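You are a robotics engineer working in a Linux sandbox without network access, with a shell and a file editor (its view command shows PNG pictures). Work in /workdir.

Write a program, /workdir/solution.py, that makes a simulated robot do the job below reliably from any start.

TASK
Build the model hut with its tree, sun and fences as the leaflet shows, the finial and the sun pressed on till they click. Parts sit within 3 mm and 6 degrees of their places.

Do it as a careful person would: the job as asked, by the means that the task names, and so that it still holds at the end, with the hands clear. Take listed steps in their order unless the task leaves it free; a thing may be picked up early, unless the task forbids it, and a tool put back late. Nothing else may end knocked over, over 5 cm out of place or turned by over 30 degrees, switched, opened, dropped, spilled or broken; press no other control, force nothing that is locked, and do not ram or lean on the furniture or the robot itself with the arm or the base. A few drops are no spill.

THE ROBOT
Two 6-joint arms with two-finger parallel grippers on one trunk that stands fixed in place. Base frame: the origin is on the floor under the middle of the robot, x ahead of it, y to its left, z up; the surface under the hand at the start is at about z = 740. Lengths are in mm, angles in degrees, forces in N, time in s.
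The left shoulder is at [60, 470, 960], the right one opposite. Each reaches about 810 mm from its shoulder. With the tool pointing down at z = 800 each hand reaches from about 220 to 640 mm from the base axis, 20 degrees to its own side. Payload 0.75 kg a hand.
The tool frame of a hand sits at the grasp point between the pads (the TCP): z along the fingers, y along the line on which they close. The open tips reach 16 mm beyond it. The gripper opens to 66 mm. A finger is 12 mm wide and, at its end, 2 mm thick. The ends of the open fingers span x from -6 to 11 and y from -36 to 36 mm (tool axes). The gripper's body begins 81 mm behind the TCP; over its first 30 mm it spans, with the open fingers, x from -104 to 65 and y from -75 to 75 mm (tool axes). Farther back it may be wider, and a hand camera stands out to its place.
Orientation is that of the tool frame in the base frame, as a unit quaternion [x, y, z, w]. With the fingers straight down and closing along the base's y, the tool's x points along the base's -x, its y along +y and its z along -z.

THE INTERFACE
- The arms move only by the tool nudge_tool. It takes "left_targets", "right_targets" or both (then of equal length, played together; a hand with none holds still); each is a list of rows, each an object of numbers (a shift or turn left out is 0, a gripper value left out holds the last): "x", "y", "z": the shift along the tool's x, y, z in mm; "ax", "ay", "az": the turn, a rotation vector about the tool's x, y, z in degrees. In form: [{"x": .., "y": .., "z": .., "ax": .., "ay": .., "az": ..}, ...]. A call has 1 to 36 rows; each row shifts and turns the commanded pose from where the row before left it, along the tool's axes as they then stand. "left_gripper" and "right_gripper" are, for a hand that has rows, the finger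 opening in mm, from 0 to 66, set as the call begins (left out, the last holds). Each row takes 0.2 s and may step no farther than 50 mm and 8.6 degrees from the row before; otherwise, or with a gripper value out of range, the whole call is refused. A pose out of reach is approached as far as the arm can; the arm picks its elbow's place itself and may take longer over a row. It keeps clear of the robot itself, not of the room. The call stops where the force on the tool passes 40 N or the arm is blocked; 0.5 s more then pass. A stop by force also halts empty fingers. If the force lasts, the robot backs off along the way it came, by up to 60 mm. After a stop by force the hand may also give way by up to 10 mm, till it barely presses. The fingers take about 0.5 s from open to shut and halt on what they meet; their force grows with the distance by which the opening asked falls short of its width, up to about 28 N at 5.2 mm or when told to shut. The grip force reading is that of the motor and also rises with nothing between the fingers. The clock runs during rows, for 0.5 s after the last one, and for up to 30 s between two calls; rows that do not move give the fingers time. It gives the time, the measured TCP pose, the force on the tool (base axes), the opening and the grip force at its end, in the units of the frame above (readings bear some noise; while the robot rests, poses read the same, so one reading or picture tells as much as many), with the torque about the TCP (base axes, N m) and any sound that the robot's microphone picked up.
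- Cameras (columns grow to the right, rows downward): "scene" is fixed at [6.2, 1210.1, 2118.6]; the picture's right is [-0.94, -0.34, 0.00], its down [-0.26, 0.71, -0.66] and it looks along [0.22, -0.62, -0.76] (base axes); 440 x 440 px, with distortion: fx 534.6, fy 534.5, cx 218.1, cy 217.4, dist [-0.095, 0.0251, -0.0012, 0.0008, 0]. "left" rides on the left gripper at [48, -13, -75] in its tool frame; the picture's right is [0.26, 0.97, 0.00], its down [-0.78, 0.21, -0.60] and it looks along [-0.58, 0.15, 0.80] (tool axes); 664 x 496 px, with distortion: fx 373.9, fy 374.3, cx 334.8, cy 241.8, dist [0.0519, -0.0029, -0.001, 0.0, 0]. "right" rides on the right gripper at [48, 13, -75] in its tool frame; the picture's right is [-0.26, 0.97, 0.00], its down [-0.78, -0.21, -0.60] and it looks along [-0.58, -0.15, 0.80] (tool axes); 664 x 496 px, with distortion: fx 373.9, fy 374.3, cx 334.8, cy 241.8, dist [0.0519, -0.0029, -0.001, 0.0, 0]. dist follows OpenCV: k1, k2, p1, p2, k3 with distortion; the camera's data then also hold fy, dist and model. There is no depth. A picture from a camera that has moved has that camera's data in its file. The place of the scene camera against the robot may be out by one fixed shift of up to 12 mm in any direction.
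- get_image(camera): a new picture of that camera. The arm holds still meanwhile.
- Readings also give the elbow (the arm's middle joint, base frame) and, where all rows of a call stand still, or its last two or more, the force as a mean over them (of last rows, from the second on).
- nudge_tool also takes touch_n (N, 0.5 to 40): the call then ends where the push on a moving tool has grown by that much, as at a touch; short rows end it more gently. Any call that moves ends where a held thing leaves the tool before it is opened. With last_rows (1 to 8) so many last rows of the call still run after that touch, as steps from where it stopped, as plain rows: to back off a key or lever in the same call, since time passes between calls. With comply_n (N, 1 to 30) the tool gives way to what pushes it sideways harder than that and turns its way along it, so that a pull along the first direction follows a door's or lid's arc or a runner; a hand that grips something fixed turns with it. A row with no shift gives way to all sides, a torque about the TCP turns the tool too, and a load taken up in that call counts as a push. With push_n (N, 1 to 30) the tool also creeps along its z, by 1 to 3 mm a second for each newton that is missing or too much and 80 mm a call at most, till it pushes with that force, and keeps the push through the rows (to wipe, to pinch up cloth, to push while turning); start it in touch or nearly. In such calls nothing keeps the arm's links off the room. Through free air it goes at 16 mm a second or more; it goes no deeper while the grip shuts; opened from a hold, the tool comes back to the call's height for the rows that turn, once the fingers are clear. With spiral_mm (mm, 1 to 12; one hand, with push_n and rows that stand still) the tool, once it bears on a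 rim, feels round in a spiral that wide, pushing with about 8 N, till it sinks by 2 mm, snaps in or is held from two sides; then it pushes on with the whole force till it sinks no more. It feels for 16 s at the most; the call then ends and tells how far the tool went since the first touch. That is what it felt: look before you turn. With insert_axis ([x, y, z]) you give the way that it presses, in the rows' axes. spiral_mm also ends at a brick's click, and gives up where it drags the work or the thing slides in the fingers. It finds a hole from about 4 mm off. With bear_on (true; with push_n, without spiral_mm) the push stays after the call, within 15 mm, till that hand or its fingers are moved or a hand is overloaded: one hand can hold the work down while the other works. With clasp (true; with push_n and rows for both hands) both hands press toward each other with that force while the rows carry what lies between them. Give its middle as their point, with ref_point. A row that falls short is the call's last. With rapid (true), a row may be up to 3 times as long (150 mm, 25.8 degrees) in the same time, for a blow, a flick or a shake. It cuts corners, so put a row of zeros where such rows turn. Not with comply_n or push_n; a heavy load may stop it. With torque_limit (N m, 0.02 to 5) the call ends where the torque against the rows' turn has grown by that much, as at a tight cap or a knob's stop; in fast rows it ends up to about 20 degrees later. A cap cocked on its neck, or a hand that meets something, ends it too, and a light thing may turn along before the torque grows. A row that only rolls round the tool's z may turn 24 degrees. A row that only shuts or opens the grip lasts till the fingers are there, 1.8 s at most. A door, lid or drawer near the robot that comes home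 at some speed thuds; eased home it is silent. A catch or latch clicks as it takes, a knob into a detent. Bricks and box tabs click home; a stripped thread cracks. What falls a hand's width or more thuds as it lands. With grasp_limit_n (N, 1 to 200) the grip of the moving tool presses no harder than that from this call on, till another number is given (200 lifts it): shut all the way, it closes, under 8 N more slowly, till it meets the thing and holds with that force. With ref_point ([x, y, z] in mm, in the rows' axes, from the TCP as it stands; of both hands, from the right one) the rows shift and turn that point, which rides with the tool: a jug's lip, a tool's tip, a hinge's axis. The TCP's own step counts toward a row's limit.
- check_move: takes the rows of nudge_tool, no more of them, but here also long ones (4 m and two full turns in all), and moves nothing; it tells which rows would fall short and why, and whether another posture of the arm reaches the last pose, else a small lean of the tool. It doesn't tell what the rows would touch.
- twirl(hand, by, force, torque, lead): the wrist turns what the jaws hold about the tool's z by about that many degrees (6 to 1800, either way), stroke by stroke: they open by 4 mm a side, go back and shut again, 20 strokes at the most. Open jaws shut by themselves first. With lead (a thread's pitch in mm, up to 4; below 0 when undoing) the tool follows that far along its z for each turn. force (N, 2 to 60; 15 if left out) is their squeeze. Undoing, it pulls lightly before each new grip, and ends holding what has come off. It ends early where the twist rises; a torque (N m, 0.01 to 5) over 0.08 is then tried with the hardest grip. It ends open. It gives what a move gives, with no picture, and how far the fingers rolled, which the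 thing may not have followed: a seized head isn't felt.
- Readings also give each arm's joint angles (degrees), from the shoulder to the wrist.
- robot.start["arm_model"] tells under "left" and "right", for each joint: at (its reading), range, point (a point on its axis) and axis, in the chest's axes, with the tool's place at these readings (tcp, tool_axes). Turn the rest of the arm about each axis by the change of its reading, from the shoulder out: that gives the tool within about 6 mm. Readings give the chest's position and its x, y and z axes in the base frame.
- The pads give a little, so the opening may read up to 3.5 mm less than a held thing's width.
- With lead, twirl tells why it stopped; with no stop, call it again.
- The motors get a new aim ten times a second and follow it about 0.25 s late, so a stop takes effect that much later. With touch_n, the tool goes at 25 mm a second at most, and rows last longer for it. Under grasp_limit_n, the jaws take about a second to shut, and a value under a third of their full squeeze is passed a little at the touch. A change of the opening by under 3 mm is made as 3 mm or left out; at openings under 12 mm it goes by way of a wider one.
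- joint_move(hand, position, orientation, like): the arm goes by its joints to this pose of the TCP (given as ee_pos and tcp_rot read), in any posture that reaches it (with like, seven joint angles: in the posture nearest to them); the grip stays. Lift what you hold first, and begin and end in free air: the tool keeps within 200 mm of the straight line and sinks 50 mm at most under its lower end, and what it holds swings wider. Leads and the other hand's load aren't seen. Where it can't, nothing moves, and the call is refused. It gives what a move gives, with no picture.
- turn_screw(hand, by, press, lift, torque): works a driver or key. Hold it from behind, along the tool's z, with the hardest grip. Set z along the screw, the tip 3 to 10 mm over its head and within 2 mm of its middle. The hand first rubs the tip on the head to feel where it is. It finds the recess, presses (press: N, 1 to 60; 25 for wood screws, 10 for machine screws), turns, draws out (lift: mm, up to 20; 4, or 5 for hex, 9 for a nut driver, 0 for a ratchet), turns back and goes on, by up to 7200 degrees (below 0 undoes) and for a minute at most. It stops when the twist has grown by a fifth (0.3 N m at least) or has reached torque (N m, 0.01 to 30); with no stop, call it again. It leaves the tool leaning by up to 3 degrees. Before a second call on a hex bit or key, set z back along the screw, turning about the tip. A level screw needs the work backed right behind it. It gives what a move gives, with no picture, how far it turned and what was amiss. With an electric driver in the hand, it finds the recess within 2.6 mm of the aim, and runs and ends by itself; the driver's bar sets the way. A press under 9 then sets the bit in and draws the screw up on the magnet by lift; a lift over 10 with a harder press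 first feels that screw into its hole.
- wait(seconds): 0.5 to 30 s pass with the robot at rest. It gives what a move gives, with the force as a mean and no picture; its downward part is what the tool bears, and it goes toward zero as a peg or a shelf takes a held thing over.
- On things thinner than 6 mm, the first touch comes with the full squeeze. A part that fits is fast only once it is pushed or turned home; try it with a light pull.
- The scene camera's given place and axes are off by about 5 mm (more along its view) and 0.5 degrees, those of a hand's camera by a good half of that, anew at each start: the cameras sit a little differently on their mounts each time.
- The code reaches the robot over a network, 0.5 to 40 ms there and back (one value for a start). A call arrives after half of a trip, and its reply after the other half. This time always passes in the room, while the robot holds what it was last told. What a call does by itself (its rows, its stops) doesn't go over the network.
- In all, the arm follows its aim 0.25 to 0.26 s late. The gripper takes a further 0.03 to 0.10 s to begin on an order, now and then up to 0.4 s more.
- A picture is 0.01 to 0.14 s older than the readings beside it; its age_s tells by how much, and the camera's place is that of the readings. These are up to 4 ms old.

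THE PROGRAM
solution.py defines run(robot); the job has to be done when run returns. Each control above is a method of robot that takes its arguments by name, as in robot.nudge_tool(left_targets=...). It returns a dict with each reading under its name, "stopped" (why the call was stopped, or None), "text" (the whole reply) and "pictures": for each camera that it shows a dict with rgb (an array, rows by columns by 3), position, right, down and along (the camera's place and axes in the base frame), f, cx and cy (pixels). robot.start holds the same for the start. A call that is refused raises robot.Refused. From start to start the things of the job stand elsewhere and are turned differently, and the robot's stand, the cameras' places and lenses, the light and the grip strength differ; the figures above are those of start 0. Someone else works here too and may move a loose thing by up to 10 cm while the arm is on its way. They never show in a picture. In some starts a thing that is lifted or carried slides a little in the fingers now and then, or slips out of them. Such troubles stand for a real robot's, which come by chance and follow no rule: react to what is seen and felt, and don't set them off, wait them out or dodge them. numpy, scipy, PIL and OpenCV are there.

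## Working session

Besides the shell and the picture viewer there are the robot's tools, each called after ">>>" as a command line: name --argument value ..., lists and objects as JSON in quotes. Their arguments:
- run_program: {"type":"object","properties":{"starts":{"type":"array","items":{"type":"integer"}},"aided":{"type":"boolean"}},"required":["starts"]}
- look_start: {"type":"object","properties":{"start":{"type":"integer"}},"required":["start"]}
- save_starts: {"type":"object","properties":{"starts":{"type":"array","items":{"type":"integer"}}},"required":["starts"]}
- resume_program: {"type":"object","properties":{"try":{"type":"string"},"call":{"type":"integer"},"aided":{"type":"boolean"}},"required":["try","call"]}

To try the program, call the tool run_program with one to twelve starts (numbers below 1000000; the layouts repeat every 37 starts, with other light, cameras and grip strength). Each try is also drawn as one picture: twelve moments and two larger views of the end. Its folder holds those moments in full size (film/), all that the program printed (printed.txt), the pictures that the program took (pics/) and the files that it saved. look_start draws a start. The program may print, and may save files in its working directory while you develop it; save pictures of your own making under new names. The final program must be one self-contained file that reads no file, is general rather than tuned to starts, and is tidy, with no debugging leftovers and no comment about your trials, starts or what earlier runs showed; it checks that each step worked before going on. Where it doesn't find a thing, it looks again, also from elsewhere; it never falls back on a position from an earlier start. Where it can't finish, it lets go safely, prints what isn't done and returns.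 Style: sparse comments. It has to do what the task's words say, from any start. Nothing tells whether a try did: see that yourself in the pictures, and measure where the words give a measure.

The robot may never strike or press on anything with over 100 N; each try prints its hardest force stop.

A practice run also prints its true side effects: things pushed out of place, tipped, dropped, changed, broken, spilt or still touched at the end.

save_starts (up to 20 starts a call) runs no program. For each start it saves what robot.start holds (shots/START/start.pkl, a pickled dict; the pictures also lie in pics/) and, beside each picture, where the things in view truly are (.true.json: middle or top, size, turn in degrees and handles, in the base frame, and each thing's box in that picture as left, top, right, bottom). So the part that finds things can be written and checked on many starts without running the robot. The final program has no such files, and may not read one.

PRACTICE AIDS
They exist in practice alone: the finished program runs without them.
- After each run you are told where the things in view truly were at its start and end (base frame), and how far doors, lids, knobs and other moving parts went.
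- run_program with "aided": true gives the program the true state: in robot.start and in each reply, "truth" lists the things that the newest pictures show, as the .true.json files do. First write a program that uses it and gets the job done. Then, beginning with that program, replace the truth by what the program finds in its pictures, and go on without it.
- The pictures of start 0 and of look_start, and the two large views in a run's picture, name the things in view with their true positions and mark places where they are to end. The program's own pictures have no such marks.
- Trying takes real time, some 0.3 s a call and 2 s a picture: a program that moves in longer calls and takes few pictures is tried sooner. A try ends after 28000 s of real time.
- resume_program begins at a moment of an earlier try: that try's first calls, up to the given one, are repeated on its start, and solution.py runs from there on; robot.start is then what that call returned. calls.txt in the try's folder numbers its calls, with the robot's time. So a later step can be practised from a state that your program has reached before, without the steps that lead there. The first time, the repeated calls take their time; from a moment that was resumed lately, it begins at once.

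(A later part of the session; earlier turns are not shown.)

>>> run_program --starts '[9,0,13]'

```text
start 9: the program ran to its end; ended at 137 s after 62 calls; force stops 0; side effects: none; picture: runs/013_start9/film.png
truly, at the start (base frame, mm): model lawn middle [457.0, 85.0, 753.0], turned -86.0 degrees; grooved corner post middle [296.0, 489.0, 789.0], turned -88.0 degrees; grooved corner post middle [299.0, 433.0, 789.0], turned -88.0 degrees; grooved corner post middle [301.0, 377.0, 789.0], turned -88.0 degrees; grooved corner post middle [303.0, 321.0, 789.0], turned -88.0 degrees; door wall middle [435.0, 465.0, 783.0], turned -88.0 degrees; window wall middle [439.0, 355.0, 783.0], turned -88.0 degrees; plain wall middle [510.0, 467.0, 783.0], turned -88.0 degrees; plain wall middle [514.0, 358.0, 783.0], turned -88.0 degrees; picket fence middle [363.0, 462.0, 770.0], turned -88.0 degrees; picket fence middle [368.0, 352.0, 770.0], turned -88.0 degrees; large roof tier middle [495.0, -191.0, 772.0], turned -94.0 degrees; medium roof tier middle [342.0, -172.0, 776.0], turned -94.0 degrees; small roof tier middle [315.0, -299.0, 775.0], turned -94.0 degrees; tree trunk middle [403.0, -331.0, 801.0], turned -94.0 degrees; large tree crown middle [461.0, -323.0, 769.0], turned -94.0 degrees
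truly, at the end (base frame, mm): model lawn middle [327.0, 72.0, 753.0], turned -93.0 degrees; grooved corner post middle [296.0, 489.0, 789.0], turned -88.0 degrees; grooved corner post middle [299.0, 433.0, 789.0], turned -88.0 degrees; grooved corner post middle [301.0, 377.0, 789.0], turned -88.0 degrees; grooved corner post middle [303.0, 321.0, 789.0], turned -88.0 degrees; door wall middle [435.0, 465.0, 783.0], turned -88.0 degrees; window wall middle [439.0, 355.0, 783.0], turned -88.0 degrees; plain wall middle [510.0, 467.0, 783.0], turned -88.0 degrees; plain wall middle [514.0, 358.0, 783.0], turned -88.0 degrees; picket fence middle [363.0, 462.0, 770.0], turned -88.0 degrees; picket fence middle [368.0, 352.0, 770.0], turned -88.0 degrees; large roof tier middle [495.0, -191.0, 772.0], turned -94.0 degrees; medium roof tier middle [342.0, -172.0, 776.0], turned -94.0 degrees; small roof tier middle [315.0, -299.0, 775.0], turned -94.0 degrees; tree trunk middle [403.0, -331.0, 801.0], turned -94.0 degrees; large tree crown middle [461.0, -323.0, 769.0], turned -94.0 degrees
Traceback (most recent call last):
  File "solution.py", line 2041, in run
    h.fill(seat)
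    ~~~~~~^^^^^^
  File "solution.py", line 1939, in fill
    raise Trouble('no way to take the %s' % part.kind.name)
<run_path>.Trouble: no way to take the post

start 0: the program ran to its end; ended at 787 s after 424 calls; force stops 0; side effects: hut finial is still touched; picture: runs/013_start0/film.png
truly, at the start (base frame, mm): model lawn middle [465.0, 174.0, 753.0], turned 0.0 degrees; grooved corner post middle [354.0, 531.0, 789.0], turned -90.0 degrees; grooved corner post middle [354.0, 475.0, 789.0], turned -90.0 degrees; grooved corner post middle [354.0, 419.0, 789.0], turned -90.0 degrees; grooved corner post middle [353.0, 363.0, 789.0], turned -90.0 degrees; door wall middle [492.0, 501.0, 783.0], turned -90.0 degrees; window wall middle [491.0, 391.0, 783.0], turned -90.0 degrees; plain wall middle [567.0, 500.0, 783.0], turned -90.0 degrees; plain wall middle [566.0, 390.0, 783.0], turned -90.0 degrees; picket fence middle [420.0, 502.0, 770.0], turned -90.0 degrees; picket fence middle [419.0, 392.0, 770.0], turned -90.0 degrees; large roof tier middle [532.0, -151.0, 772.0], turned -93.0 degrees; medium roof tier middle [379.0, -135.0, 776.0], turned -93.0 degrees; small roof tier middle [339.0, -323.0, 773.0], turned -145.0 degrees; tree trunk middle [443.0, -292.0, 801.0], turned -93.0 degrees; large tree crown middle [501.0, -284.0, 769.0], turned -93.0 degrees
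truly, at the end (base frame, mm): model lawn middle [419.0, 177.0, 753.0], turned 1.0 degrees; grooved corner post middle [439.0, 238.0, 795.0], turned -179.0 degrees; grooved corner post middle [355.0, 237.0, 795.0], turned -89.0 degrees; plain wall middle [396.0, 238.0, 801.0], turned -180.0 degrees; picket fence middle [420.0, 502.0, 770.0], turned -90.0 degrees; picket fence middle [419.0, 392.0, 770.0], turned -90.0 degrees; large roof tier middle [398.0, 195.0, 850.0], turned 15.0 degrees; medium roof tier middle [398.0, 194.0, 875.0], turned -178.0 degrees; small roof tier middle [398.0, 194.0, 897.0], turned 37.0 degrees; tree trunk middle [441.0, -293.0, 801.0], turned -93.0 degrees; large tree crown middle [500.0, -285.0, 769.0], turned -93.0 degrees; small tree crown middle [661.0, -204.0, 753.0], turned 107.0 degrees; sun pole middle [529.0, 446.0, 821.0], turned -90.0 degrees; roof finial middle [311.0, -7.0, 795.0], turned 14.0 degrees; wooden sun middle [486.0, 294.0, 756.0], turned -47.0 degrees; hut roof board middle [455.0, -194.0, 749.0], turned -93.0 degrees
on.py", line 1991, in g
    r = f(self, *a, **k); note(self, r, *a, **k); return r
  File "solution.py", line 1884, in mate
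    entries = self.entries(arm, seat, grasp.end)
  File "solution.py", line 1811, in entries
    raise Trouble('no room for the hand')
<run_path>.Trouble: no room for the hand

start 13: the program ran to its end; ended at 124 s after 51 calls; force stops 0; side effects: none; picture: runs/013_start13/film.png
truly, at the start (base frame, mm): model lawn middle [460.0, 46.0, 753.0], turned -160.0 degrees; grooved corner post middle [349.0, 455.0, 789.0], turned -95.0 degrees; grooved corner post middle [344.0, 400.0, 789.0], turned -95.0 degrees; grooved corner post middle [340.0, 344.0, 789.0], turned -95.0 degrees; grooved corner post middle [335.0, 288.0, 789.0], turned -95.0 degrees; door wall middle [484.0, 415.0, 783.0], turned -95.0 degrees; window wall middle [475.0, 305.0, 783.0], turned -95.0 degrees; plain wall middle [559.0, 409.0, 783.0], turned -95.0 degrees; plain wall middle [550.0, 299.0, 783.0], turned -95.0 degrees; picket fence middle [412.0, 421.0, 770.0], turned -95.0 degrees; picket fence middle [403.0, 311.0, 770.0], turned -95.0 degrees; large roof tier middle [532.0, -278.0, 772.0], turned -95.0 degrees; medium roof tier middle [380.0, -255.0, 776.0], turned -95.0 degrees; small roof tier middle [350.0, -381.0, 775.0], turned -95.0 degrees; tree trunk middle [437.0, -415.0, 801.0], turned -95.0 degrees; large tree crown middle [496.0, -409.0, 769.0], turned -95.0 degrees
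truly, at the end (base frame, mm): model lawn middle [460.0, 46.0, 753.0], turned -160.0 degrees; grooved corner post middle [349.0, 455.0, 789.0], turned -95.0 degrees; grooved corner post middle [344.0, 400.0, 789.0], turned -95.0 degrees; grooved corner post middle [340.0, 344.0, 789.0], turned -95.0 degrees; grooved corner post middle [335.0, 288.0, 789.0], turned -95.0 degrees; window wall middle [475.0, 305.0, 783.0], turned -95.0 degrees; plain wall middle [559.0, 409.0, 783.0], turned -95.0 degrees; picket fence middle [412.0, 421.0, 770.0], turned -95.0 degrees; picket fence middle [403.0, 311.0, 770.0], turned -95.0 degrees; large roof tier middle [532.0, -278.0, 772.0], turned -95.0 degrees; medium roof tier middle [380.0, -255.0, 776.0], turned -95.0 degrees; small roof tier middle [350.0, -381.0, 775.0], turned -95.0 degrees; tree trunk middle [437.0, -415.0, 801.0], turned -95.0 degrees; large tree crown middle [496.0, -409.0, 769.0], turned -95.0 degrees; small tree crown middle [548.0, -508.0, 753.0], turned 163.0 degrees; sun pole middle [517.0, 357.0, 821.0], turned -95.0 degrees
*k); return r
  File "solution.py", line 1996, in g
    note(self, *a, **k); return f(self, *a, **k)
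                                ~^^^^^^^^^^^^^^^
  File "solution.py", line 1729, in slide_lawn
    raise Trouble('the fingers missed the sockets')
<run_path>.Trouble: the fingers missed the sockets
```

```bash
cd /workdir && grep -v "   pic" runs/013_start0/log.txt | cut -c1-190 | head -210
```

```text
  31   62 EXAMINE sun True [492. 292. 767.] [487.7 294.5 745.7] yaw -3 tilt 32.0
  38   78 EXAMINE small roof True [ 360. -320.  757.] [ 348.7 -311.7  756.3] yaw -0 tilt 18.6
  44   94 EXAMINE small crown True [ 668. -196.  754.] [ 673.6 -197.6  744.4] yaw 0 tilt 28.8
  44   94 CHECKPOINT survey call 44
  44   98 SLIDE [473.1 180.  766. ] yaw -0 tilt 0.0 to [423.1 180.  766. ] yaw -0 tilt 0.0
  58  113     lead [-0.42 -0.19  0.46 -0.4   0.14  0.58] err [5.68 4.73 0.67] F [15.7, -5.2, -3.8] [0.13, 0.14, 0.1] 63.4
  59  114     lead [-0.9  -0.12  0.44 -0.5   0.45  0.45] err [2.91 3.45 0.64] F [12.1, 0.1, 4.8] [-0.26, -0.01, 0.23] 63.4
  68  124  slid [427.3 182.7 766. ] yaw 1 tilt 0.0
  68  124 CHECKPOINT seat0 call 68
  68  124 TAKE post left cost 1.3 lean 0 [ 0.  0. 50.] 20 36 36 from [360.4 368.6 748. ] yaw -0 tilt 0.0 to [362. 242. 754.]
  76  132  held 19.2 [ 0.02  0.04 -1.28 -0.07  0.07  0.2 ]
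  80  142  sight 0.96 hold [ -2.65   0.16 -55.61] rel [-0.76 -0.89 35.26 -6.62  6.74  0.12] sd [0.13 0.17 0.15 0.12 0.11 0.2 ] seat [0. 0. 0.]
  81  143     at [-3.52  0.43 17.74 -6.63  7.45  0.04] err [-1.87  2.08 -1.69] F [1.5, -2.7, 3.2]
  82  144     at [-1.88 -1.52 19.35 -7.17  6.96 -0.07] err [-0.23  0.13 -0.08] F [1.1, -0.2, -4.4]
  83  144     at [-1.55 -1.4  16.03 -6.82  6.87 -0.06] err [ 0.1   0.25 -0.4 ] F [-5.2, 2.8, 2.2]
  84  148     at [ 1.8  -0.91 10.9  -0.4  -0.08  0.27] err [ 0.6  -2.11  4.9 ] F [4.0, -3.7, 4.6]
  85  150     at [ 1.8  -0.68 10.69 -0.39 -0.3   0.27] err [ 1.8  -0.68  4.79] F [0.7, 1.2, 16.4]
  85  150  ENTER pos False [1. 1.] [7 7] [ 1.8  -0.68 10.69 -0.39 -0.3   0.27]
  89  153  sight 0.92 hold [ -3.26   0.35 -55.61] rel [ 1.5  -0.69 38.96 -6.85 -6.47  0.23] sd [0.12 0.17 0.2  0.12 0.11 0.2 ] seat [0. 0. 0.]
  90  155     at [ 1.28 -0.64 18.86 -6.98 -6.88 -0.04] err [-0.37  1.01 -0.57] F [2.2, -0.5, 3.0]
  91  156     at [ 1.5  -1.65 19.   -7.09 -6.88 -0.04] err [-0.16  0.01 -0.44] F [-5.6, 4.2, -0.3]
  92  156     at [ 1.06 -0.71 16.21 -6.85 -6.98  0.08] err [-0.59  0.94 -0.22] F [0.8, -0.6, 3.8]
  93  157     at [ 2.61 -2.5  16.4  -7.07 -7.11 -0.15] err [ 0.96 -0.85 -0.03] F [-5.8, 4.7, 2.3]
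  94  158     at [ 0.88 -1.83 15.93 -6.97 -6.76  0.2 ] err [-0.77 -0.18 -0.5 ] F [7.1, -5.5, -4.0]
  95  158     at [ 1.93 -2.5  17.24 -7.18 -7.12 -0.15] err [ 0.28 -0.85  0.81] F [6.0, -5.3, -4.0]
  96  160     at [ 1.88 -0.8  15.81 -6.85 -6.99 -0.03] err [ 0.23  0.85 -0.62] F [0.1, -1.2, 2.5]
  97  165     at [ 0.1   0.23  5.11 -0.21 -0.19 -0.15] err [ 1.3  -0.97 -0.89] F [-5.2, 5.0, 0.9]
  98  168     at [ 0.81 -0.13 -0.03 -0.08 -0.19 -0.13] err [ 0.81 -0.13  1.97] F [-2.5, 3.3, 12.4]
  98  168  ENTER pos True [-1.  1.] [7 7] [ 0.81 -0.13 -0.03 -0.08 -0.19 -0.13]
 102  175 MATED post True [ 0.3  -0.08  0.02  0.    0.04 -0.36] misfit 0.11
 102  175 CHECKPOINT seat1 call 102
 102  175 TAKE post left cost 1.3 lean 0 [ 0.  0. 50.] 20 36 36 from [360.6 424.6 748. ] yaw -0 tilt 0.0 to [447. 243. 754.]
 111  188  held 19.2 [ 0.42  0.05 -0.51 -0.21  0.01  0.3 ]
 115  201  sight 0.97 hold [ -2.98   0.21 -56.37] rel [-3.91 -1.62 32.72 -6.92  7.69  0.29] sd [0.15 0.15 0.18 0.11 0.12 0.22] seat [0. 0. 0.]
 116  202     at [-1.63 -1.52 18.02 -7.28  7.08  0.1 ] err [ 0.02  0.13 -1.41] F [1.7, -2.3, 2.6]
 117  203     at [-2.81 -2.05 17.29 -7.11  7.25 -0.14] err [-1.16 -0.4  -2.14] F [10.3, -6.1, -1.9]
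 118  204     at [-0.88 -1.82 17.29 -6.87  7.02 -0.13] err [ 0.77 -0.17  0.86] F [1.3, -0.4, -0.8]
 119  204     at [-0.7  -1.65 16.99 -6.79  6.94  0.04] err [0.95 0.   0.56] F [3.9, -1.9, 2.7]
 120  205     at [-1.76 -1.81 17.11 -7.19  7.    0.03] err [-0.11 -0.16  0.68] F [-8.6, 5.5, 0.1]
 121  208     at [ 0.6   0.16  5.21 -0.29  0.08  0.26] err [-0.6  -1.04 -0.79] F [8.6, -6.0, -3.3]
 122  210     at [ 0.16  0.85  0.16  0.31 -0.26  0.24] err [0.16 0.85 2.16] F [0.8, -1.1, 5.8]
 122  210  ENTER pos True [1. 1.] [7 7] [ 0.16  0.85  0.16  0.31 -0.26  0.24]
 126  214 MATED post True [-0.14  0.13 -0.06 -0.09 -0.05 -0.33] misfit 0.09
 126  214 CHECKPOINT seat2 call 126
 126  214 TAKE post left cost 1.4 lean 0 [ 0.  0. 50.] 20 36 36 from [360.9 480.6 748. ] yaw -0 tilt 0.0 to [364. 158. 754.]
 136  225  held 19.2 [-0.86  0.04 -0.07  0.12 -0.37  0.42]
 140  236  sight 0.98 hold [ -1.35   0.02 -56.97] rel [-0.35 -1.73 32.06  6.8   6.07 -0.12] sd [0.15 0.13 0.16 0.11 0.11 0.2 ] seat [0. 0. 0.]
 141  237     at [-0.01  1.41 18.56  7.03  6.51 -0.01] err [ 1.64 -0.24 -0.87] F [1.7, -1.7, 3.5]
 142  238     at [-0.91  2.08 17.67  6.99  6.96 -0.1 ] err [ 0.74  0.43 -1.76] F [7.2, -6.0, -3.2]
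 143  239     at [-3.33  0.31 17.9   6.62  7.5   0.26] err [-1.68 -1.34  1.47] F [-2.0, 1.8, 2.4]
 144  239     at [-1.63  2.34 16.01  7.09  7.07  0.02] err [ 0.03  0.69 -0.42] F [-6.5, 6.3, 0.1]
 145  240     at [-1.21  1.46 16.16  6.98  6.95 -0.1 ] err [ 0.45 -0.19 -0.27] F [-6.7, 6.6, 0.5]
 146  243     at [ 0.35 -0.16  7.6  -0.04 -0.03 -0.19] err [-0.85  1.04  1.6 ] F [-2.9, 1.9, 3.5]
 147  245     at [ 0.38 -0.02  3.99 -0.28  0.06 -0.16] err [ 0.38 -0.02  1.39] F [1.9, -2.7, 3.9]
 148  246     at [ 0.29 -0.25 -0.23 -0.28  0.05 -0.03] err [ 0.29 -0.25  1.77] F [2.1, -2.0, 9.6]
 148  246  ENTER pos True [ 1. -1.] [7 7] [ 0.29 -0.25 -0.23 -0.28  0.05 -0.03]
 152  250 MATED post True [ 0.14  0.17  0.07 -0.14  0.07 -0.04] misfit 0.11
 152  250 CHECKPOINT seat3 call 152
 152  250 TAKE post left cost 1.4 lean 0 [ 0.  0. 50.] 20 36 36 from [361.2 536.6 748. ] yaw -0 tilt 0.0 to [448. 159. 754.]
 162  263  held 19.2 [ 0.38 -0.04 -0.31 -0.49  0.36  0.55]
 166  279  sight 0.98 hold [ -3.37   0.42 -56.57] rel [-3.57 -4.21 34.9  -7.73 -6.08  0.35] sd [0.15 0.14 0.15 0.11 0.11 0.18] seat [0. 0. 0.]
 167  281     at [ 2.78 -3.47 17.81 -7.36 -7.35  0.25] err [ 1.13 -1.81 -1.62] F [2.2, -2.1, 3.6]
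 168  281     at [ 3.37 -2.48 17.52 -7.36 -7.35 -0.07] err [ 1.72 -0.83 -1.91] F [6.5, -6.1, -1.1]
 169  282     at [ 2.26 -1.37 15.27 -7.06 -6.84 -0.12] err [ 0.61  0.28 -1.16] F [3.0, -3.3, -3.4]
 170  283     at [ 0.28 -2.73 15.85 -6.9  -6.82 -0.12] err [-1.38 -1.08 -0.58] F [-5.5, 4.4, -2.5]
 171  283     at [ 0.65 -2.08 17.38 -6.97 -6.92  0.35] err [-1.   -0.43  0.95] F [-3.4, 3.3, 1.2]
 172  284     at [ 1.98 -1.96 16.1  -7.05 -7.17  0.11] err [ 0.33 -0.3  -0.33] F [0.8, -0.5, 2.2]
 173  288     at [-1.61  1.55 10.85  0.24  0.21 -0.36] err [-0.41  0.35  4.85] F [7.2, -6.7, 2.3]
 174  289     at [-0.82  0.3   7.54  0.3   0.3  -0.  ] err [-0.82  0.3   1.69] F [1.9, -2.8, 2.6]
 175  291     at [-0.77  0.17  5.4   0.05  0.37 -0.32] err [-0.77  0.17  2.86] F [-0.5, 0.5, 3.3]
 176  292     at [-0.87  0.33 -0.1   0.21  0.23 -0.05] err [-0.87  0.33  1.9 ] F [1.5, -1.9, 6.3]
 176  292  ENTER pos True [-1.  1.] [7 7] [-0.87  0.33 -0.1   0.21  0.23 -0.05]
 180  296 MATED post True [-0.23 -0.16 -0.04  0.06 -0.04  0.11] misfit 0.11
 180  296 CHECKPOINT seat4 call 180
 180  296 TAKE plain wall left cost 1.4 lean 0 [ 0.  0. 52.] 6 22 22 from [573.6 396.6 748. ] yaw 90 tilt 0.0 to [405. 243. 766.]
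 190  310  held 5.0 [ 0.48  0.11 -0.2   0.38  0.1   0.08]
 194  319  sight 0.96 hold [ -3.05   0.   -58.78] rel [-3.74  1.32 94.21  0.69  3.61  0.03] sd [0.19 0.15 0.14 0.09 0.14 0.1 ] seat [0.48 0.27 0.03]
 195  321     at [-0.11  1.09 77.74  0.07  3.15 -0.01] err [1.62 1.09 0.52] F [1.2, -1.6, 4.2]
 196  322     at [-1.45  0.77 77.16  0.07  3.38 -0.  ] err [ 0.28  0.77 -0.06] F [-0.1, 0.9, 1.5]
 197  322     at [-1.83  0.26 74.78 -0.04  3.48 -0.1 ] err [-0.1   0.26  0.56] F [2.7, -1.1, 4.0]
 198  323     at [-2.17 -0.04 73.27  0.07  3.6  -0.1 ] err [-0.44 -0.04 -0.95] F [-3.9, 4.2, -1.1]
 199  323     at [-1.98 -0.98 73.6  -0.05  3.6   0.13] err [-0.25 -0.98 -0.62] F [-0.6, 0.3, -5.5]
 200  324     at [-1.19 -0.29 75.33 -0.27  3.47  0.24] err [ 0.54 -0.29  1.11] F [7.0, -5.4, -2.1]
 201  324     at [-1.86  0.7  74.03  0.19  3.38 -0.21] err [-0.13  0.7  -0.19] F [-0.6, 1.5, 2.0]
 202  328     at [ 0.72  0.08 63.48 -0.01  0.2   0.05] err [-0.48  0.08 -0.52] F [9.2, -6.0, -1.5]
 203  330     at [ 0.03 -0.16 50.08  0.25  0.09  0.13] err [ 0.03 -0.16  0.6 ] F [1.3, -0.9, 3.5]
 204  331     at [ 0.33  0.49 35.65  0.07  0.16  0.11] err [ 0.33  0.49 -0.43] F [1.3, -2.1, 2.3]
 205  333     at [ 0.46  0.45 21.8  -0.    0.24  0.07] err [0.46 0.45 0.15] F [1.8, -1.9, 4.1]
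 206  335     at [ 0.13  0.86  7.84 -0.06 -0.13  0.05] err [0.13 0.86 0.04] F [1.3, -0.8, 2.8]
 207  336     at [-0.67  0.81 -0.11  0.08  0.09 -0.03] err [-0.67  0.81  1.89] F [-2.0, 1.8, 6.6]
 207  336  ENTER pw True [1. 1.] [3.5 0. ] [-0.67  0.81 -0.11  0.08  0.09 -0.03]
 211  340 MATED plain wall True [-0.18  0.48  0.07 -0.11 -0.26 -0.31] misfit 0.31
 211  340 CHECKPOINT seat5 call 211
 211  340 TAKE plain wall left cost 1.4 lean 0 [ 0.  0. 52.] 6 22 22 from [574.  506.7 748. ] yaw 90 tilt 0.0 to [363. 200. 766.]
 222  354  held 5.0 [ 0.16 -0.05 -1.42 -0.43  0.17 -0.13]
 227  367  sight 0.96 hold [ -2.95   0.11 -57.37] rel [ 4.64 -1.49 99.82 -0.74 -3.   -0.33] sd [0.18 0.15 0.16 0.09 0.16 0.11] seat [ 0.26 -0.09 -0.05]
 228  368     at [ 2.25  0.1  74.74  0.08 -3.78 -0.06] err [ 0.51  0.1  -2.48] F [2.2, -0.6, 4.0]
 229  369     at [ 2.61  1.21 75.14  0.17 -3.85 -0.07] err [ 0.88  1.21 -2.09] F [1.7, -1.1, -3.7]
 230  369     at [ 1.5  -0.6  76.5  -0.04 -3.21 -0.06] err [-0.23 -0.6   2.27] F [3.2, -3.6, -0.2]
 231  370     at [ 1.8  -0.79 74.35 -0.09 -3.62 -0.06] err [ 0.07 -0.79  0.13] F [1.4, -0.9, 3.0]
 232  371     at [ 1.81  0.18 73.66 -0.02 -3.54 -0.05] err [ 0.08  0.18 -0.56] F [5.2, -5.3, -0.3]
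 233  372     at [ 1.44  0.3  73.97 -0.1  -3.46 -0.05] err [-0.3   0.3  -0.25] F [0.8, -0.7, -5.1]
 234  372     at [ 1.86 -0.74 75.48 -0.02 -3.38  0.27] err [ 0.13 -0.74  1.25] F [-3.8, 3.8, -3.0]
 235  376     at [-1.35  0.78 64.09 -0.12 -0.35 -0.05] err [-0.15  0.78  0.09] F [7.0, -7.1, -1.6]
 236  378     at [-0.19  0.05 60.09  0.07 -0.11 -0.02] err [-0.19  0.05  1.  ] F [0.7, -2.2, 2.7]
 237  379     at [ 0.74  0.61 47.23  0.04 -0.15 -0.1 ] err [0.74 0.61 1.14] F [1.0, -1.1, 3.4]
 238  381     at [-0.28 -0.14 33.8   0.   -0.03 -0.02] err [-0.28 -0.14  0.57] F [1.9, -2.4, 3.0]
 239  382     at [ 0.57 -0.19 20.53 -0.03 -0.06 -0.02] err [ 0.57 -0.19  0.73] F [0.9, -1.9, 2.6]
 240  384     at [ 0.62 -0.17  6.66  0.1  -0.1   0.14] err [ 0.62 -0.17  0.13] F [2.1, -1.4, 4.2]
 241  385     at [ 0.47 -0.16 -0.07 -0.07 -0.13  0.34] err [ 0.47 -0.16  1.93] F [2.5, -0.8, 6.9]
 241  385  ENTER pw True [-1.  1.] [3.5 0. ] [ 0.47 -0.16 -0.07 -0.07 -0.13  0.34]
 245  389 MATED plain wall True [ 0.24  0.3   0.14 -0.06  0.08  0.47] misfit 0.21
 245  389 CHECKPOINT seat6 call 245
 245  389 TAKE door wall left cost 1.4 lean 0 [ 0.  0. 60.] 6 22 22 from [499.  506.9 748. ] yaw 90 tilt 0.0 to [406. 159. 766.]
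 255  403  held 5.0 [-1.23 -0.09 -0.73 -0.55 -0.06 -0.1 ]
 259  414  sight 0.94 hold [ -1.21   0.23 -65.82] rel [ 2.21  0.4  95.79 -0.22  2.97 -0.12] sd [0.17 0.14 0.15 0.09 0.13 0.09] seat [ 0.32  0.34 -0.11]
 260  416     at [-2.32  1.42 75.94  0.23  3.53 -0.1 ] err [-0.59  1.42 -1.29] F [2.8, -0.8, 3.5]
 261  417     at [-1.55  0.5  75.94  0.23  3.54  0.35] err [ 0.19  0.5  -1.28] F [-8.3, 7.6, -2.4]
 262  417     at [-2.63 -0.59 75.13 -0.11  3.74 -0.09] err [-0.9  -0.59  0.91] F [3.1, -2.5, 2.4]
 263  418     at [-1.99 -0.24 74.78  0.01  3.52 -0.09] err [-0.26 -0.24  0.56] F [1.8, -0.6, 4.6]
 264  418     at [-1.64 -0.37 73.29 -0.1   3.4  -0.07] err [ 0.1  -0.37 -0.93] F [1.9, -2.4, 4.0]
 265  419     at [-1.29  0.38 73.65  0.12  3.52  0.03] err [ 0.44  0.38 -0.57] F [-8.5, 6.9, -1.2]
 266  419     at [-0.98  1.01 73.42  0.24  3.41  0.03] err [ 0.76  1.01 -0.8 ] F [8.2, -7.5, -0.8]
 267  423     at [ 0.95  1.5  62.96  0.04  0.24  0.3 ] err [-0.25  1.5  -1.04] F [9.8, -7.5, -1.2]
 268  425     at [ 0.49 -0.22 49.84 -0.03 -0.21  0.4 ] err [ 0.49 -0.22  0.88] F [2.6, -1.2, 3.6]
 269  426     at [-0.15 -0.   36.38  0.11 -0.23  0.14] err [-0.15 -0.    0.53] F [1.5, -1.0, 3.4]
 270  427     at [ 0.08  0.66 22.74  0.02 -0.16  0.11] err [0.08 0.66 0.37] F [0.8, -2.0, 3.3]
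 271  429     at [-0.24  0.52  8.72 -0.07  0.04  0.3 ] err [-0.24  0.52 -0.03] F [0.0, -1.6, 3.3]
 272  431     at [ 0.98  0.35  0.38 -0.04 -0.21  0.12] err [0.98 0.35 2.38] F [2.6, -1.3, 7.5]
 272  431  ENTER dw True [1. 1.] [3.5 0. ] [ 0.98  0.35  0.38 -0.04 -0.21  0.12]
 276  434 MATED door wall True [ 0.29  0.23  0.23 -0.12  0.12 -0.23] misfit 0.35
 276  434 CHECKPOINT seat7 call 276
 276  434 TAKE window wall left cost 1.5 lean 0 [ 0.  0. 60.] 6 22 22 from [498.5 397.  748. ] yaw 90 tilt 0.0 to [448. 202. 766.]
 287  513  held 5.0 [-0.48  0.02  0.53 -0.02  0.19  0.04]
 291  522  sight 0.96 hold [ -2.37   0.04 -66.95] rel [ 1.44 -3.06 94.79 -0.67 -3.34 -0.35] sd [0.17 0.16 0.14 0.09 0.15 0.1 ] seat [ 0.58 -0.55 -0.03]
 292  523     at [ 2.39  1.4  77.37  0.22 -3.62 -0.3 ] err [0.65 1.4  0.14] F [2.1, -0.9, 2.7]
 293  524     at [ 2.97  0.59 76.24  0.17 -3.87  0.18] err [ 1.24  0.59 -0.98] F [-7.7, 6.4, -0.9]
 294  525     at [ 1.13 -0.69 73.4  -0.27 -3.32 -0.1 ] err [-0.6  -0.69 -0.82] F [-1.3, 1.0, 2.6]
 295  526     at [ 1.59  0.51 74.57  0.14 -3.55 -0.12] err [-0.14  0.51  0.35] F [-9.5, 6.4, -1.9]
 296  527     at [ 1.69  0.43 74.47  0.15 -3.55  0.04] err [-0.04  0.43  0.25] F [0.2, -0.3, 0.3]
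 297  527     at [ 2.21 -0.67 73.27 -0.1  -3.48  0.22] err [ 0.48 -0.67 -0.95] F [8.8, -6.6, 0.3]
 298  528     at [ 2.62 -1.04 73.97 -0.12 -3.48 -0.27] err [ 0.88 -1.04 -0.25] F [1.1, -1.3, -4.3]
 299  531     at [-1.82  0.28 63.26  0.14 -0.11  0.22] err [-0.62  0.28 -0.74] F [9.6, -8.4, -1.0]
 300  533     at [-0.1  -0.05 51.34  0.33  0.11  0.14] err [-0.1  -0.05  2.08] F [1.9, -1.7, 3.0]
 301  534     at [-0.48  0.11 39.12  0.07  0.16  0.23] err [-0.48  0.11  1.78] F [2.4, -2.4, 3.4]
 302  535     at [-0.22 -0.29 27.11 -0.28  0.28  0.07] err [-0.22 -0.29  1.99] F [2.6, -0.6, 3.2]
 303  537     at [-1.13 -0.69 15.86 -0.28  0.09  0.04] err [-1.13 -0.69  2.74] F [2.4, -1.0, 3.1]
 304  538     at [-0.39  0.14  3.63 -0.15  0.23  0.04] err [-0.39  0.14  1.77] F [1.1, -1.5, 2.6]
 305  541     at [-0.56 -0.77  0.02 -0.32  0.21 -0.02] err [-0.56 -0.77  2.02] F [-4.8, 2.6, 3.3]
 305  541  ENTER ww True [-1.  1.] [3.5 0. ] [-0.56 -0.77  0.02 -0.32  0.21 -0.02]
 309  544 MATED window wall True [ 0.3  -0.4  -0.01  0.01 -0.09  0.02] misfit 0.33
 309  544 CHECKPOINT seat8 call 309
 309  546 TAKE large roof right cost 6.8 lean 60 [ 0.   0.  34.5] 37 53 53 from [ 542.4 -144.7  758. ] yaw -3 tilt 0.0 to [406. 201. 836.]
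 319  558  held 35.0 [-0.79 -0.23 -1.35 -0.19  0.13 -0.18]
 324  568  sight 0.92 hold [-32.1   -0.28 -22.32] rel [-2.16  0.49 30.74 -0.22 -0.67  0.  ] sd [0.17 0.18 0.18 0.08 0.09 0.97] seat [0.32 0.64 0.11]
 325  569     at [ 0.78 -2.31  9.38 -0.68  0.21 -0.  ] err [ 0.78 -2.31 -2.42] F [1.2, 1.3, 1.0]
 326  569     at [-1.16 -0.16  9.15 -0.39 -0.14  0.  ] err [-1.16 -0.16 -2.65] F [4.2, 3.7, -0.4]
 327  570     at [-0.74  0.09  9.51 -0.01  0.17 -0.  ] err [-0.74  0.09  0.71] F [-1.4, -2.8, 1.4]
 328  570     at [ 0.79  0.43 10.56  0.51 -0.06  0.  ] err [0.79 0.43 1.76] F [2.1, 3.4, 0.9]
 329  571     at [ 1.06 -0.82  8.78  0.01 -0.32 -0.  ] err [ 1.06 -0.82 -0.02] F [-7.8, -10.1, 1.9]
 330  572     at [-1.23 -0.09  8.33 -0.34  0.34 -0.  ] err [-1.23 -0.09 -0.47] F [-10.4, -14.4, 1.1]
 331  572     at [-0.89  0.19  6.05 -0.06 -0.06  0.  ] err [-0.89  0.19 -2.75] F [6.1, 8.4, -4.0]
 332  573     at [-0.16  0.47  4.87 -0.06 -0.11  0.  ] err [-0.16  0.47  0.07] F [-9.8, -11.4, 1.8]
 333  574     at [ 0.8   0.13  2.01  0.04 -0.03 -0.  ] err [0.8  0.13 2.15] F [1.2, 2.2, 1.7]
 334  576     at [0.97 0.28 1.79 0.2  0.1  0.  ] err [0.97 0.28 3.79] F [-3.8, -4.9, 3.8]
 334  576  ENTER lr True [0.71 0.71] [0 0] [0.97 0.28 1.79 0.2  0.1  0.  ]
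 338  580 MATED large roof True [ 0.67 -0.37  0.49  0.15  0.1   0.  ] misfit 0.40
 338  580 CHECKPOINT seat9 call 338
 338  580 TAKE medium roof left cost 4.0 lean 40 [ 0.  0. 35.] 23 39 39 from [ 388.5 -128.7  758. ] yaw -3 tilt 0.0 to [406. 201. 857.]
 347  591  held 23.0 [ 0.01  0.05 -0.55  0.25 -0.17  0.27]
 351  602  sight 0.78 hold [-24.16   0.09 -34.48] rel [-0.03 -2.4  43.35 -1.61 -0.42  0.01] sd [0.18 0.16 0.18 0.08 0.09 0.89] seat [1.14 0.15 0.54]
 352  604     at [ 2.24 -1.33 24.73 -0.55 -0.63 -0.  ] err [ 2.24 -1.33  3.73] F [2.1, -1.1, 2.6]
 353  604     at [-0.51  0.04 21.02 -0.09  0.15  0.  ] err [-0.51  0.04  0.02] F [-2.7, 0.5, 0.1]
 354  605     at [-1.11  0.28 17.53  0.29  0.38 -0.  ] err [-1.11  0.28 -0.47] F [-4.3, 3.4, 0.8]
 355  605     at [ 0.45 -0.69 16.76  0.06 -0.23 -0.  ] err [ 0.45 -0.69 -1.24] F [9.5, -4.4, -2.5]
 356  606     at [-0.86  1.08 18.42  0.11  0.32 -0.  ] err [-0.86  1.08  0.42] F [2.6, -1.7, -4.7]
 357  606     at [-0.33  0.83 18.44  0.05  0.14 -0.  ] err [-0.33  0.83  0.44] F [3.5, -0.3, -4.1]
 358  607     at [ 0.51 -0.26 18.28 -0.08 -0.16 -0.  ] err [ 0.51 -0.26  0.28] F [4.2, -1.4, -3.1]
 359  608     at [ 1.13 -1.77 15.54 -0.34 -0.59 -0.  ] err [ 1.13 -1.77  1.54] F [3.1, -0.2, 1.8]
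 360  609     at [ 0.11 -1.36 12.18 -0.42 -0.67 -0.  ] err [ 0.11 -1.36  1.64] F [2.2, -1.4, 1.5]
 361  611     at [ 0.96 -1.28  8.53 -0.14 -0.43 -0.  ] err [ 0.96 -1.28  1.35] F [-3.7, 0.9, -0.4]
 362  613     at [ 0.68 -0.93  0.53 -0.15 -0.46 -0.  ] err [ 0.68 -0.93  2.53] F [1.1, -0.2, 4.1]
 362  613  ENTER mr True [0.71 0.71] [0 0] [ 0.68 -0.93  0.53 -0.15 -0.46 -0.  ]
 366  617 MATED medium roof True [ 0.34 -0.03  0.14 -0.18  0.28  0.  ] misfit 0.60
 366  617 CHECKPOINT seat10 call 366
 366  617 TAKE small roof right cost 5.2 lean 60 [ 0.  0. 33.] 12 28 28 from [ 349.  -312.   756.4] yaw -0 tilt 18.6 to [407. 201. 880.]
 376  629  held 11.5 [-1.34  0.23 -0.71  0.17 -1.62 -0.25]
 381  639  sight 0.90 hold [-29.21   0.06 -23.63] rel [-2.66  0.76 29.12 -1.92  0.8  -0.  ] sd [0.17 0.24 0.18 0.11 0.13 1.04] seat [1.77 0.08 0.81]
 382  640     at [ 0.28 -1.3   8.64 -0.69  0.47 -0.  ] err [  0.28  -1.3  -10.66] F [10.2, 17.1, -2.5]
 383  642     at [-0.03 -0.99 14.29 -0.3   0.18 -0.  ] err [-0.03 -0.99 -5.01] F [7.3, 10.6, -3.6]
 384  642     at [ 0.8   0.24 18.97  0.12 -0.2  -0.  ] err [0.8  0.24 2.67] F [1.4, 1.5, -3.1]
 385  643     at [-0.18 -0.16 15.51 -0.    0.18 -0.  ] err [-0.18 -0.16 -0.79] F [10.7, 15.2, -3.3]
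 386  644     at [-0.05  0.15 16.73  0.21  0.07  0.  ] err [-0.05  0.15  0.43] F [-8.2, -10.7, -0.4]
 387  645     at [ 0.13 -1.11 11.55 -0.07 -0.07  0.  ] err [ 0.13 -1.11 -0.75] F [-1.5, -2.7, 0.9]
 388  647     at [-0.18 -1.37  8.7  -0.03 -0.16 -0.  ] err [-0.18 -1.37  2.15] F [2.0, 2.6, 1.8]
 389  648     at [-0.25 -1.62  6.37 -0.02 -0.21 -0.  ] err [-0.25 -1.62  2.66] F [3.3, 5.0, 1.8]
 390  650     at [ 0.05 -1.05  2.54 -0.01 -0.08 -0.  ] err [ 0.05 -1.05  4.54] F [-4.8, -6.4, 2.2]
 391  652     at [-0.31 -0.72  2.03  0.1  -0.18 -0.  ] err [-0.31 -0.72  4.03] F [1.7, 2.1, 2.2]
 391  652  ENTER sr True [0.71 0.71] [0 0] [-0.31 -0.72  2.03  0.1  -0.18 -0.  ]
 395  657 MATED small roof True [-0.45 -1.35  0.13  0.24  0.2   0.  ] misfit 0.70
 395  657 CHECKPOINT seat11 call 395
 395  661 TAKE finial right cost 2.3 lean 0 [ 0.  0. 12.] 24 40 40 from [ 455.1 -238.8  758. ] yaw -3 tilt 0.0 to [320.   0. 740.]
 406  676  held 22.6 [-0.35 -0.   -0.5   0.05  0.03  0.14]
 414  686  set down
 414  686 TAKE finial left cost 1.7 lean 0 [ 0.  0. 12.] 24 40 40 from [321.    0.3 740.4] yaw 45 tilt 0.1 to [407. 199. 900.]
 424  697  held 22.9 [-0.27 -0.35 -3.28 -1.52 -1.52 -0.09]
 424  697 Traceback (most recent call last):
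  File "solution.py", line 2041, in run
    h.fill(seat)
    ~~~~~~^^^^^^
```

```bash
cd /workdir && for s in 9 13; do tail -n +14 runs/013_start$s/log.txt | grep -v '^ *\(File\|r = \|[~^]\)' | cut -c1-200 | head -50; done
```

```text
  24   36    pic 8 r law:97 tra:100 tra:34
  24   36    pic 9 r law:94 tra:88 tra:89
  24   36    pic 10 r law:98 tra:87 tra:85
  24   36    pic 11 r tra:96
  27   49    pic 12 l law:71 tra:96
  29   53    pic 13 l law:96 tra:89
  31   57    pic 14 l law:100 tra:95
  31   62 EXAMINE post True [308. 316. 762.] [303.6 319.9 837.7] yaw -128 tilt 179.8
  33   69    pic 15 l tra:97
  35   72    pic 16 l tra:91
  37   76    pic 17 l law:100 tra:94
  37   79 EXAMINE sun True [404. 540. 755.] [407.8 531.2 757.9] yaw 1 tilt 0.0
  37   79 CHECKPOINT survey call 37
  37   83 SLIDE [460.4  82.7 766. ] yaw -87 tilt 0.0 to [330.4  72.7 766. ] yaw -94 tilt 0.0
  39   91    pic 18 l law:99
  43   93    pic 19 l law:96
  50   99     lead [-0.68 -0.41  0.66 -0.4  -0.2   0.86] err [ 3.99  4.22 -1.35] F [13.4, -6.6, -9.0] [0.2, -0.04, 0.38] 63.3
  51  100     lead [-1.01 -0.47  0.6  -0.65 -0.13  1.1 ] err [ 3.6   1.86 -0.77] F [13.1, -3.9, -9.7] [-0.08, -0.1, 0.51] 63.4
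  52  101     lead [-1.22 -0.58  0.7  -0.86 -0.08  1.38] err [ 0.25  1.76 -0.46] F [12.4, -6.9, -2.3] [0.27, 0.24, 0.18] 63.4
  53  102     lead [-1.23 -0.54  0.55 -1.1  -0.04  1.9 ] err [-0.38  0.48  0.2 ] F [11.6, -2.6, 0.1] [-0.22, 0.06, 0.55] 63.3
  58  106    pic 20 l law:99
  60  109    pic 21 l law:100 tra:100 tra:89
  62  112    pic 22 l law:99 tra:100 tra:72
  62  112  slid [329.5  72.1 766. ] yaw -94 tilt 0.0
  62  112 CHECKPOINT seat0 call 62
  62  113 Traceback (most recent call last):
    h.fill(seat)
    raise Trouble('no way to take the %s' % part.kind.name)
<run_path>.Trouble: no way to take the post

  24   46    pic 8 r law:98 tra:100
  24   46    pic 9 r law:100 tra:90 tra:82
  24   47    pic 10 r law:100 tra:90 tra:92
  24   47    pic 11 r tra:97
  27   61    pic 12 l tra:95
  29   66    pic 13 l tra:99
  31   70    pic 14 l law:23 tra:86
  31   74 EXAMINE sun True [372. 532. 767.] [355.7 543.7 752.1] yaw 24 tilt 68.3
  34   82    pic 15 r tra:100
  36   86    pic 16 r law:97 tra:100 tra:95
  38   91    pic 17 r tra:100
  38   95 EXAMINE small crown True [ 544. -496.  778.] [ 550.  -505.7  751.1] yaw 1 tilt 14.6
  38   95 CHECKPOINT survey call 38
  38   98 SLIDE [464.2  47.1 766. ] yaw -160 tilt 0.0 to [414.2  87.1 766. ] yaw -175 tilt 0.0
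  41  108    pic 18 l law:98 tra:97
  45  111    pic 19 l law:79 tra:100
  51  116 Traceback (most recent call last):
    h.bring_lawn()
    self.slide_lawn(goal)
    note(self, *a, **k); return f(self, *a, **k)
    raise Trouble('the fingers missed the sockets')
<run_path>.Trouble: the fingers missed the sockets
```

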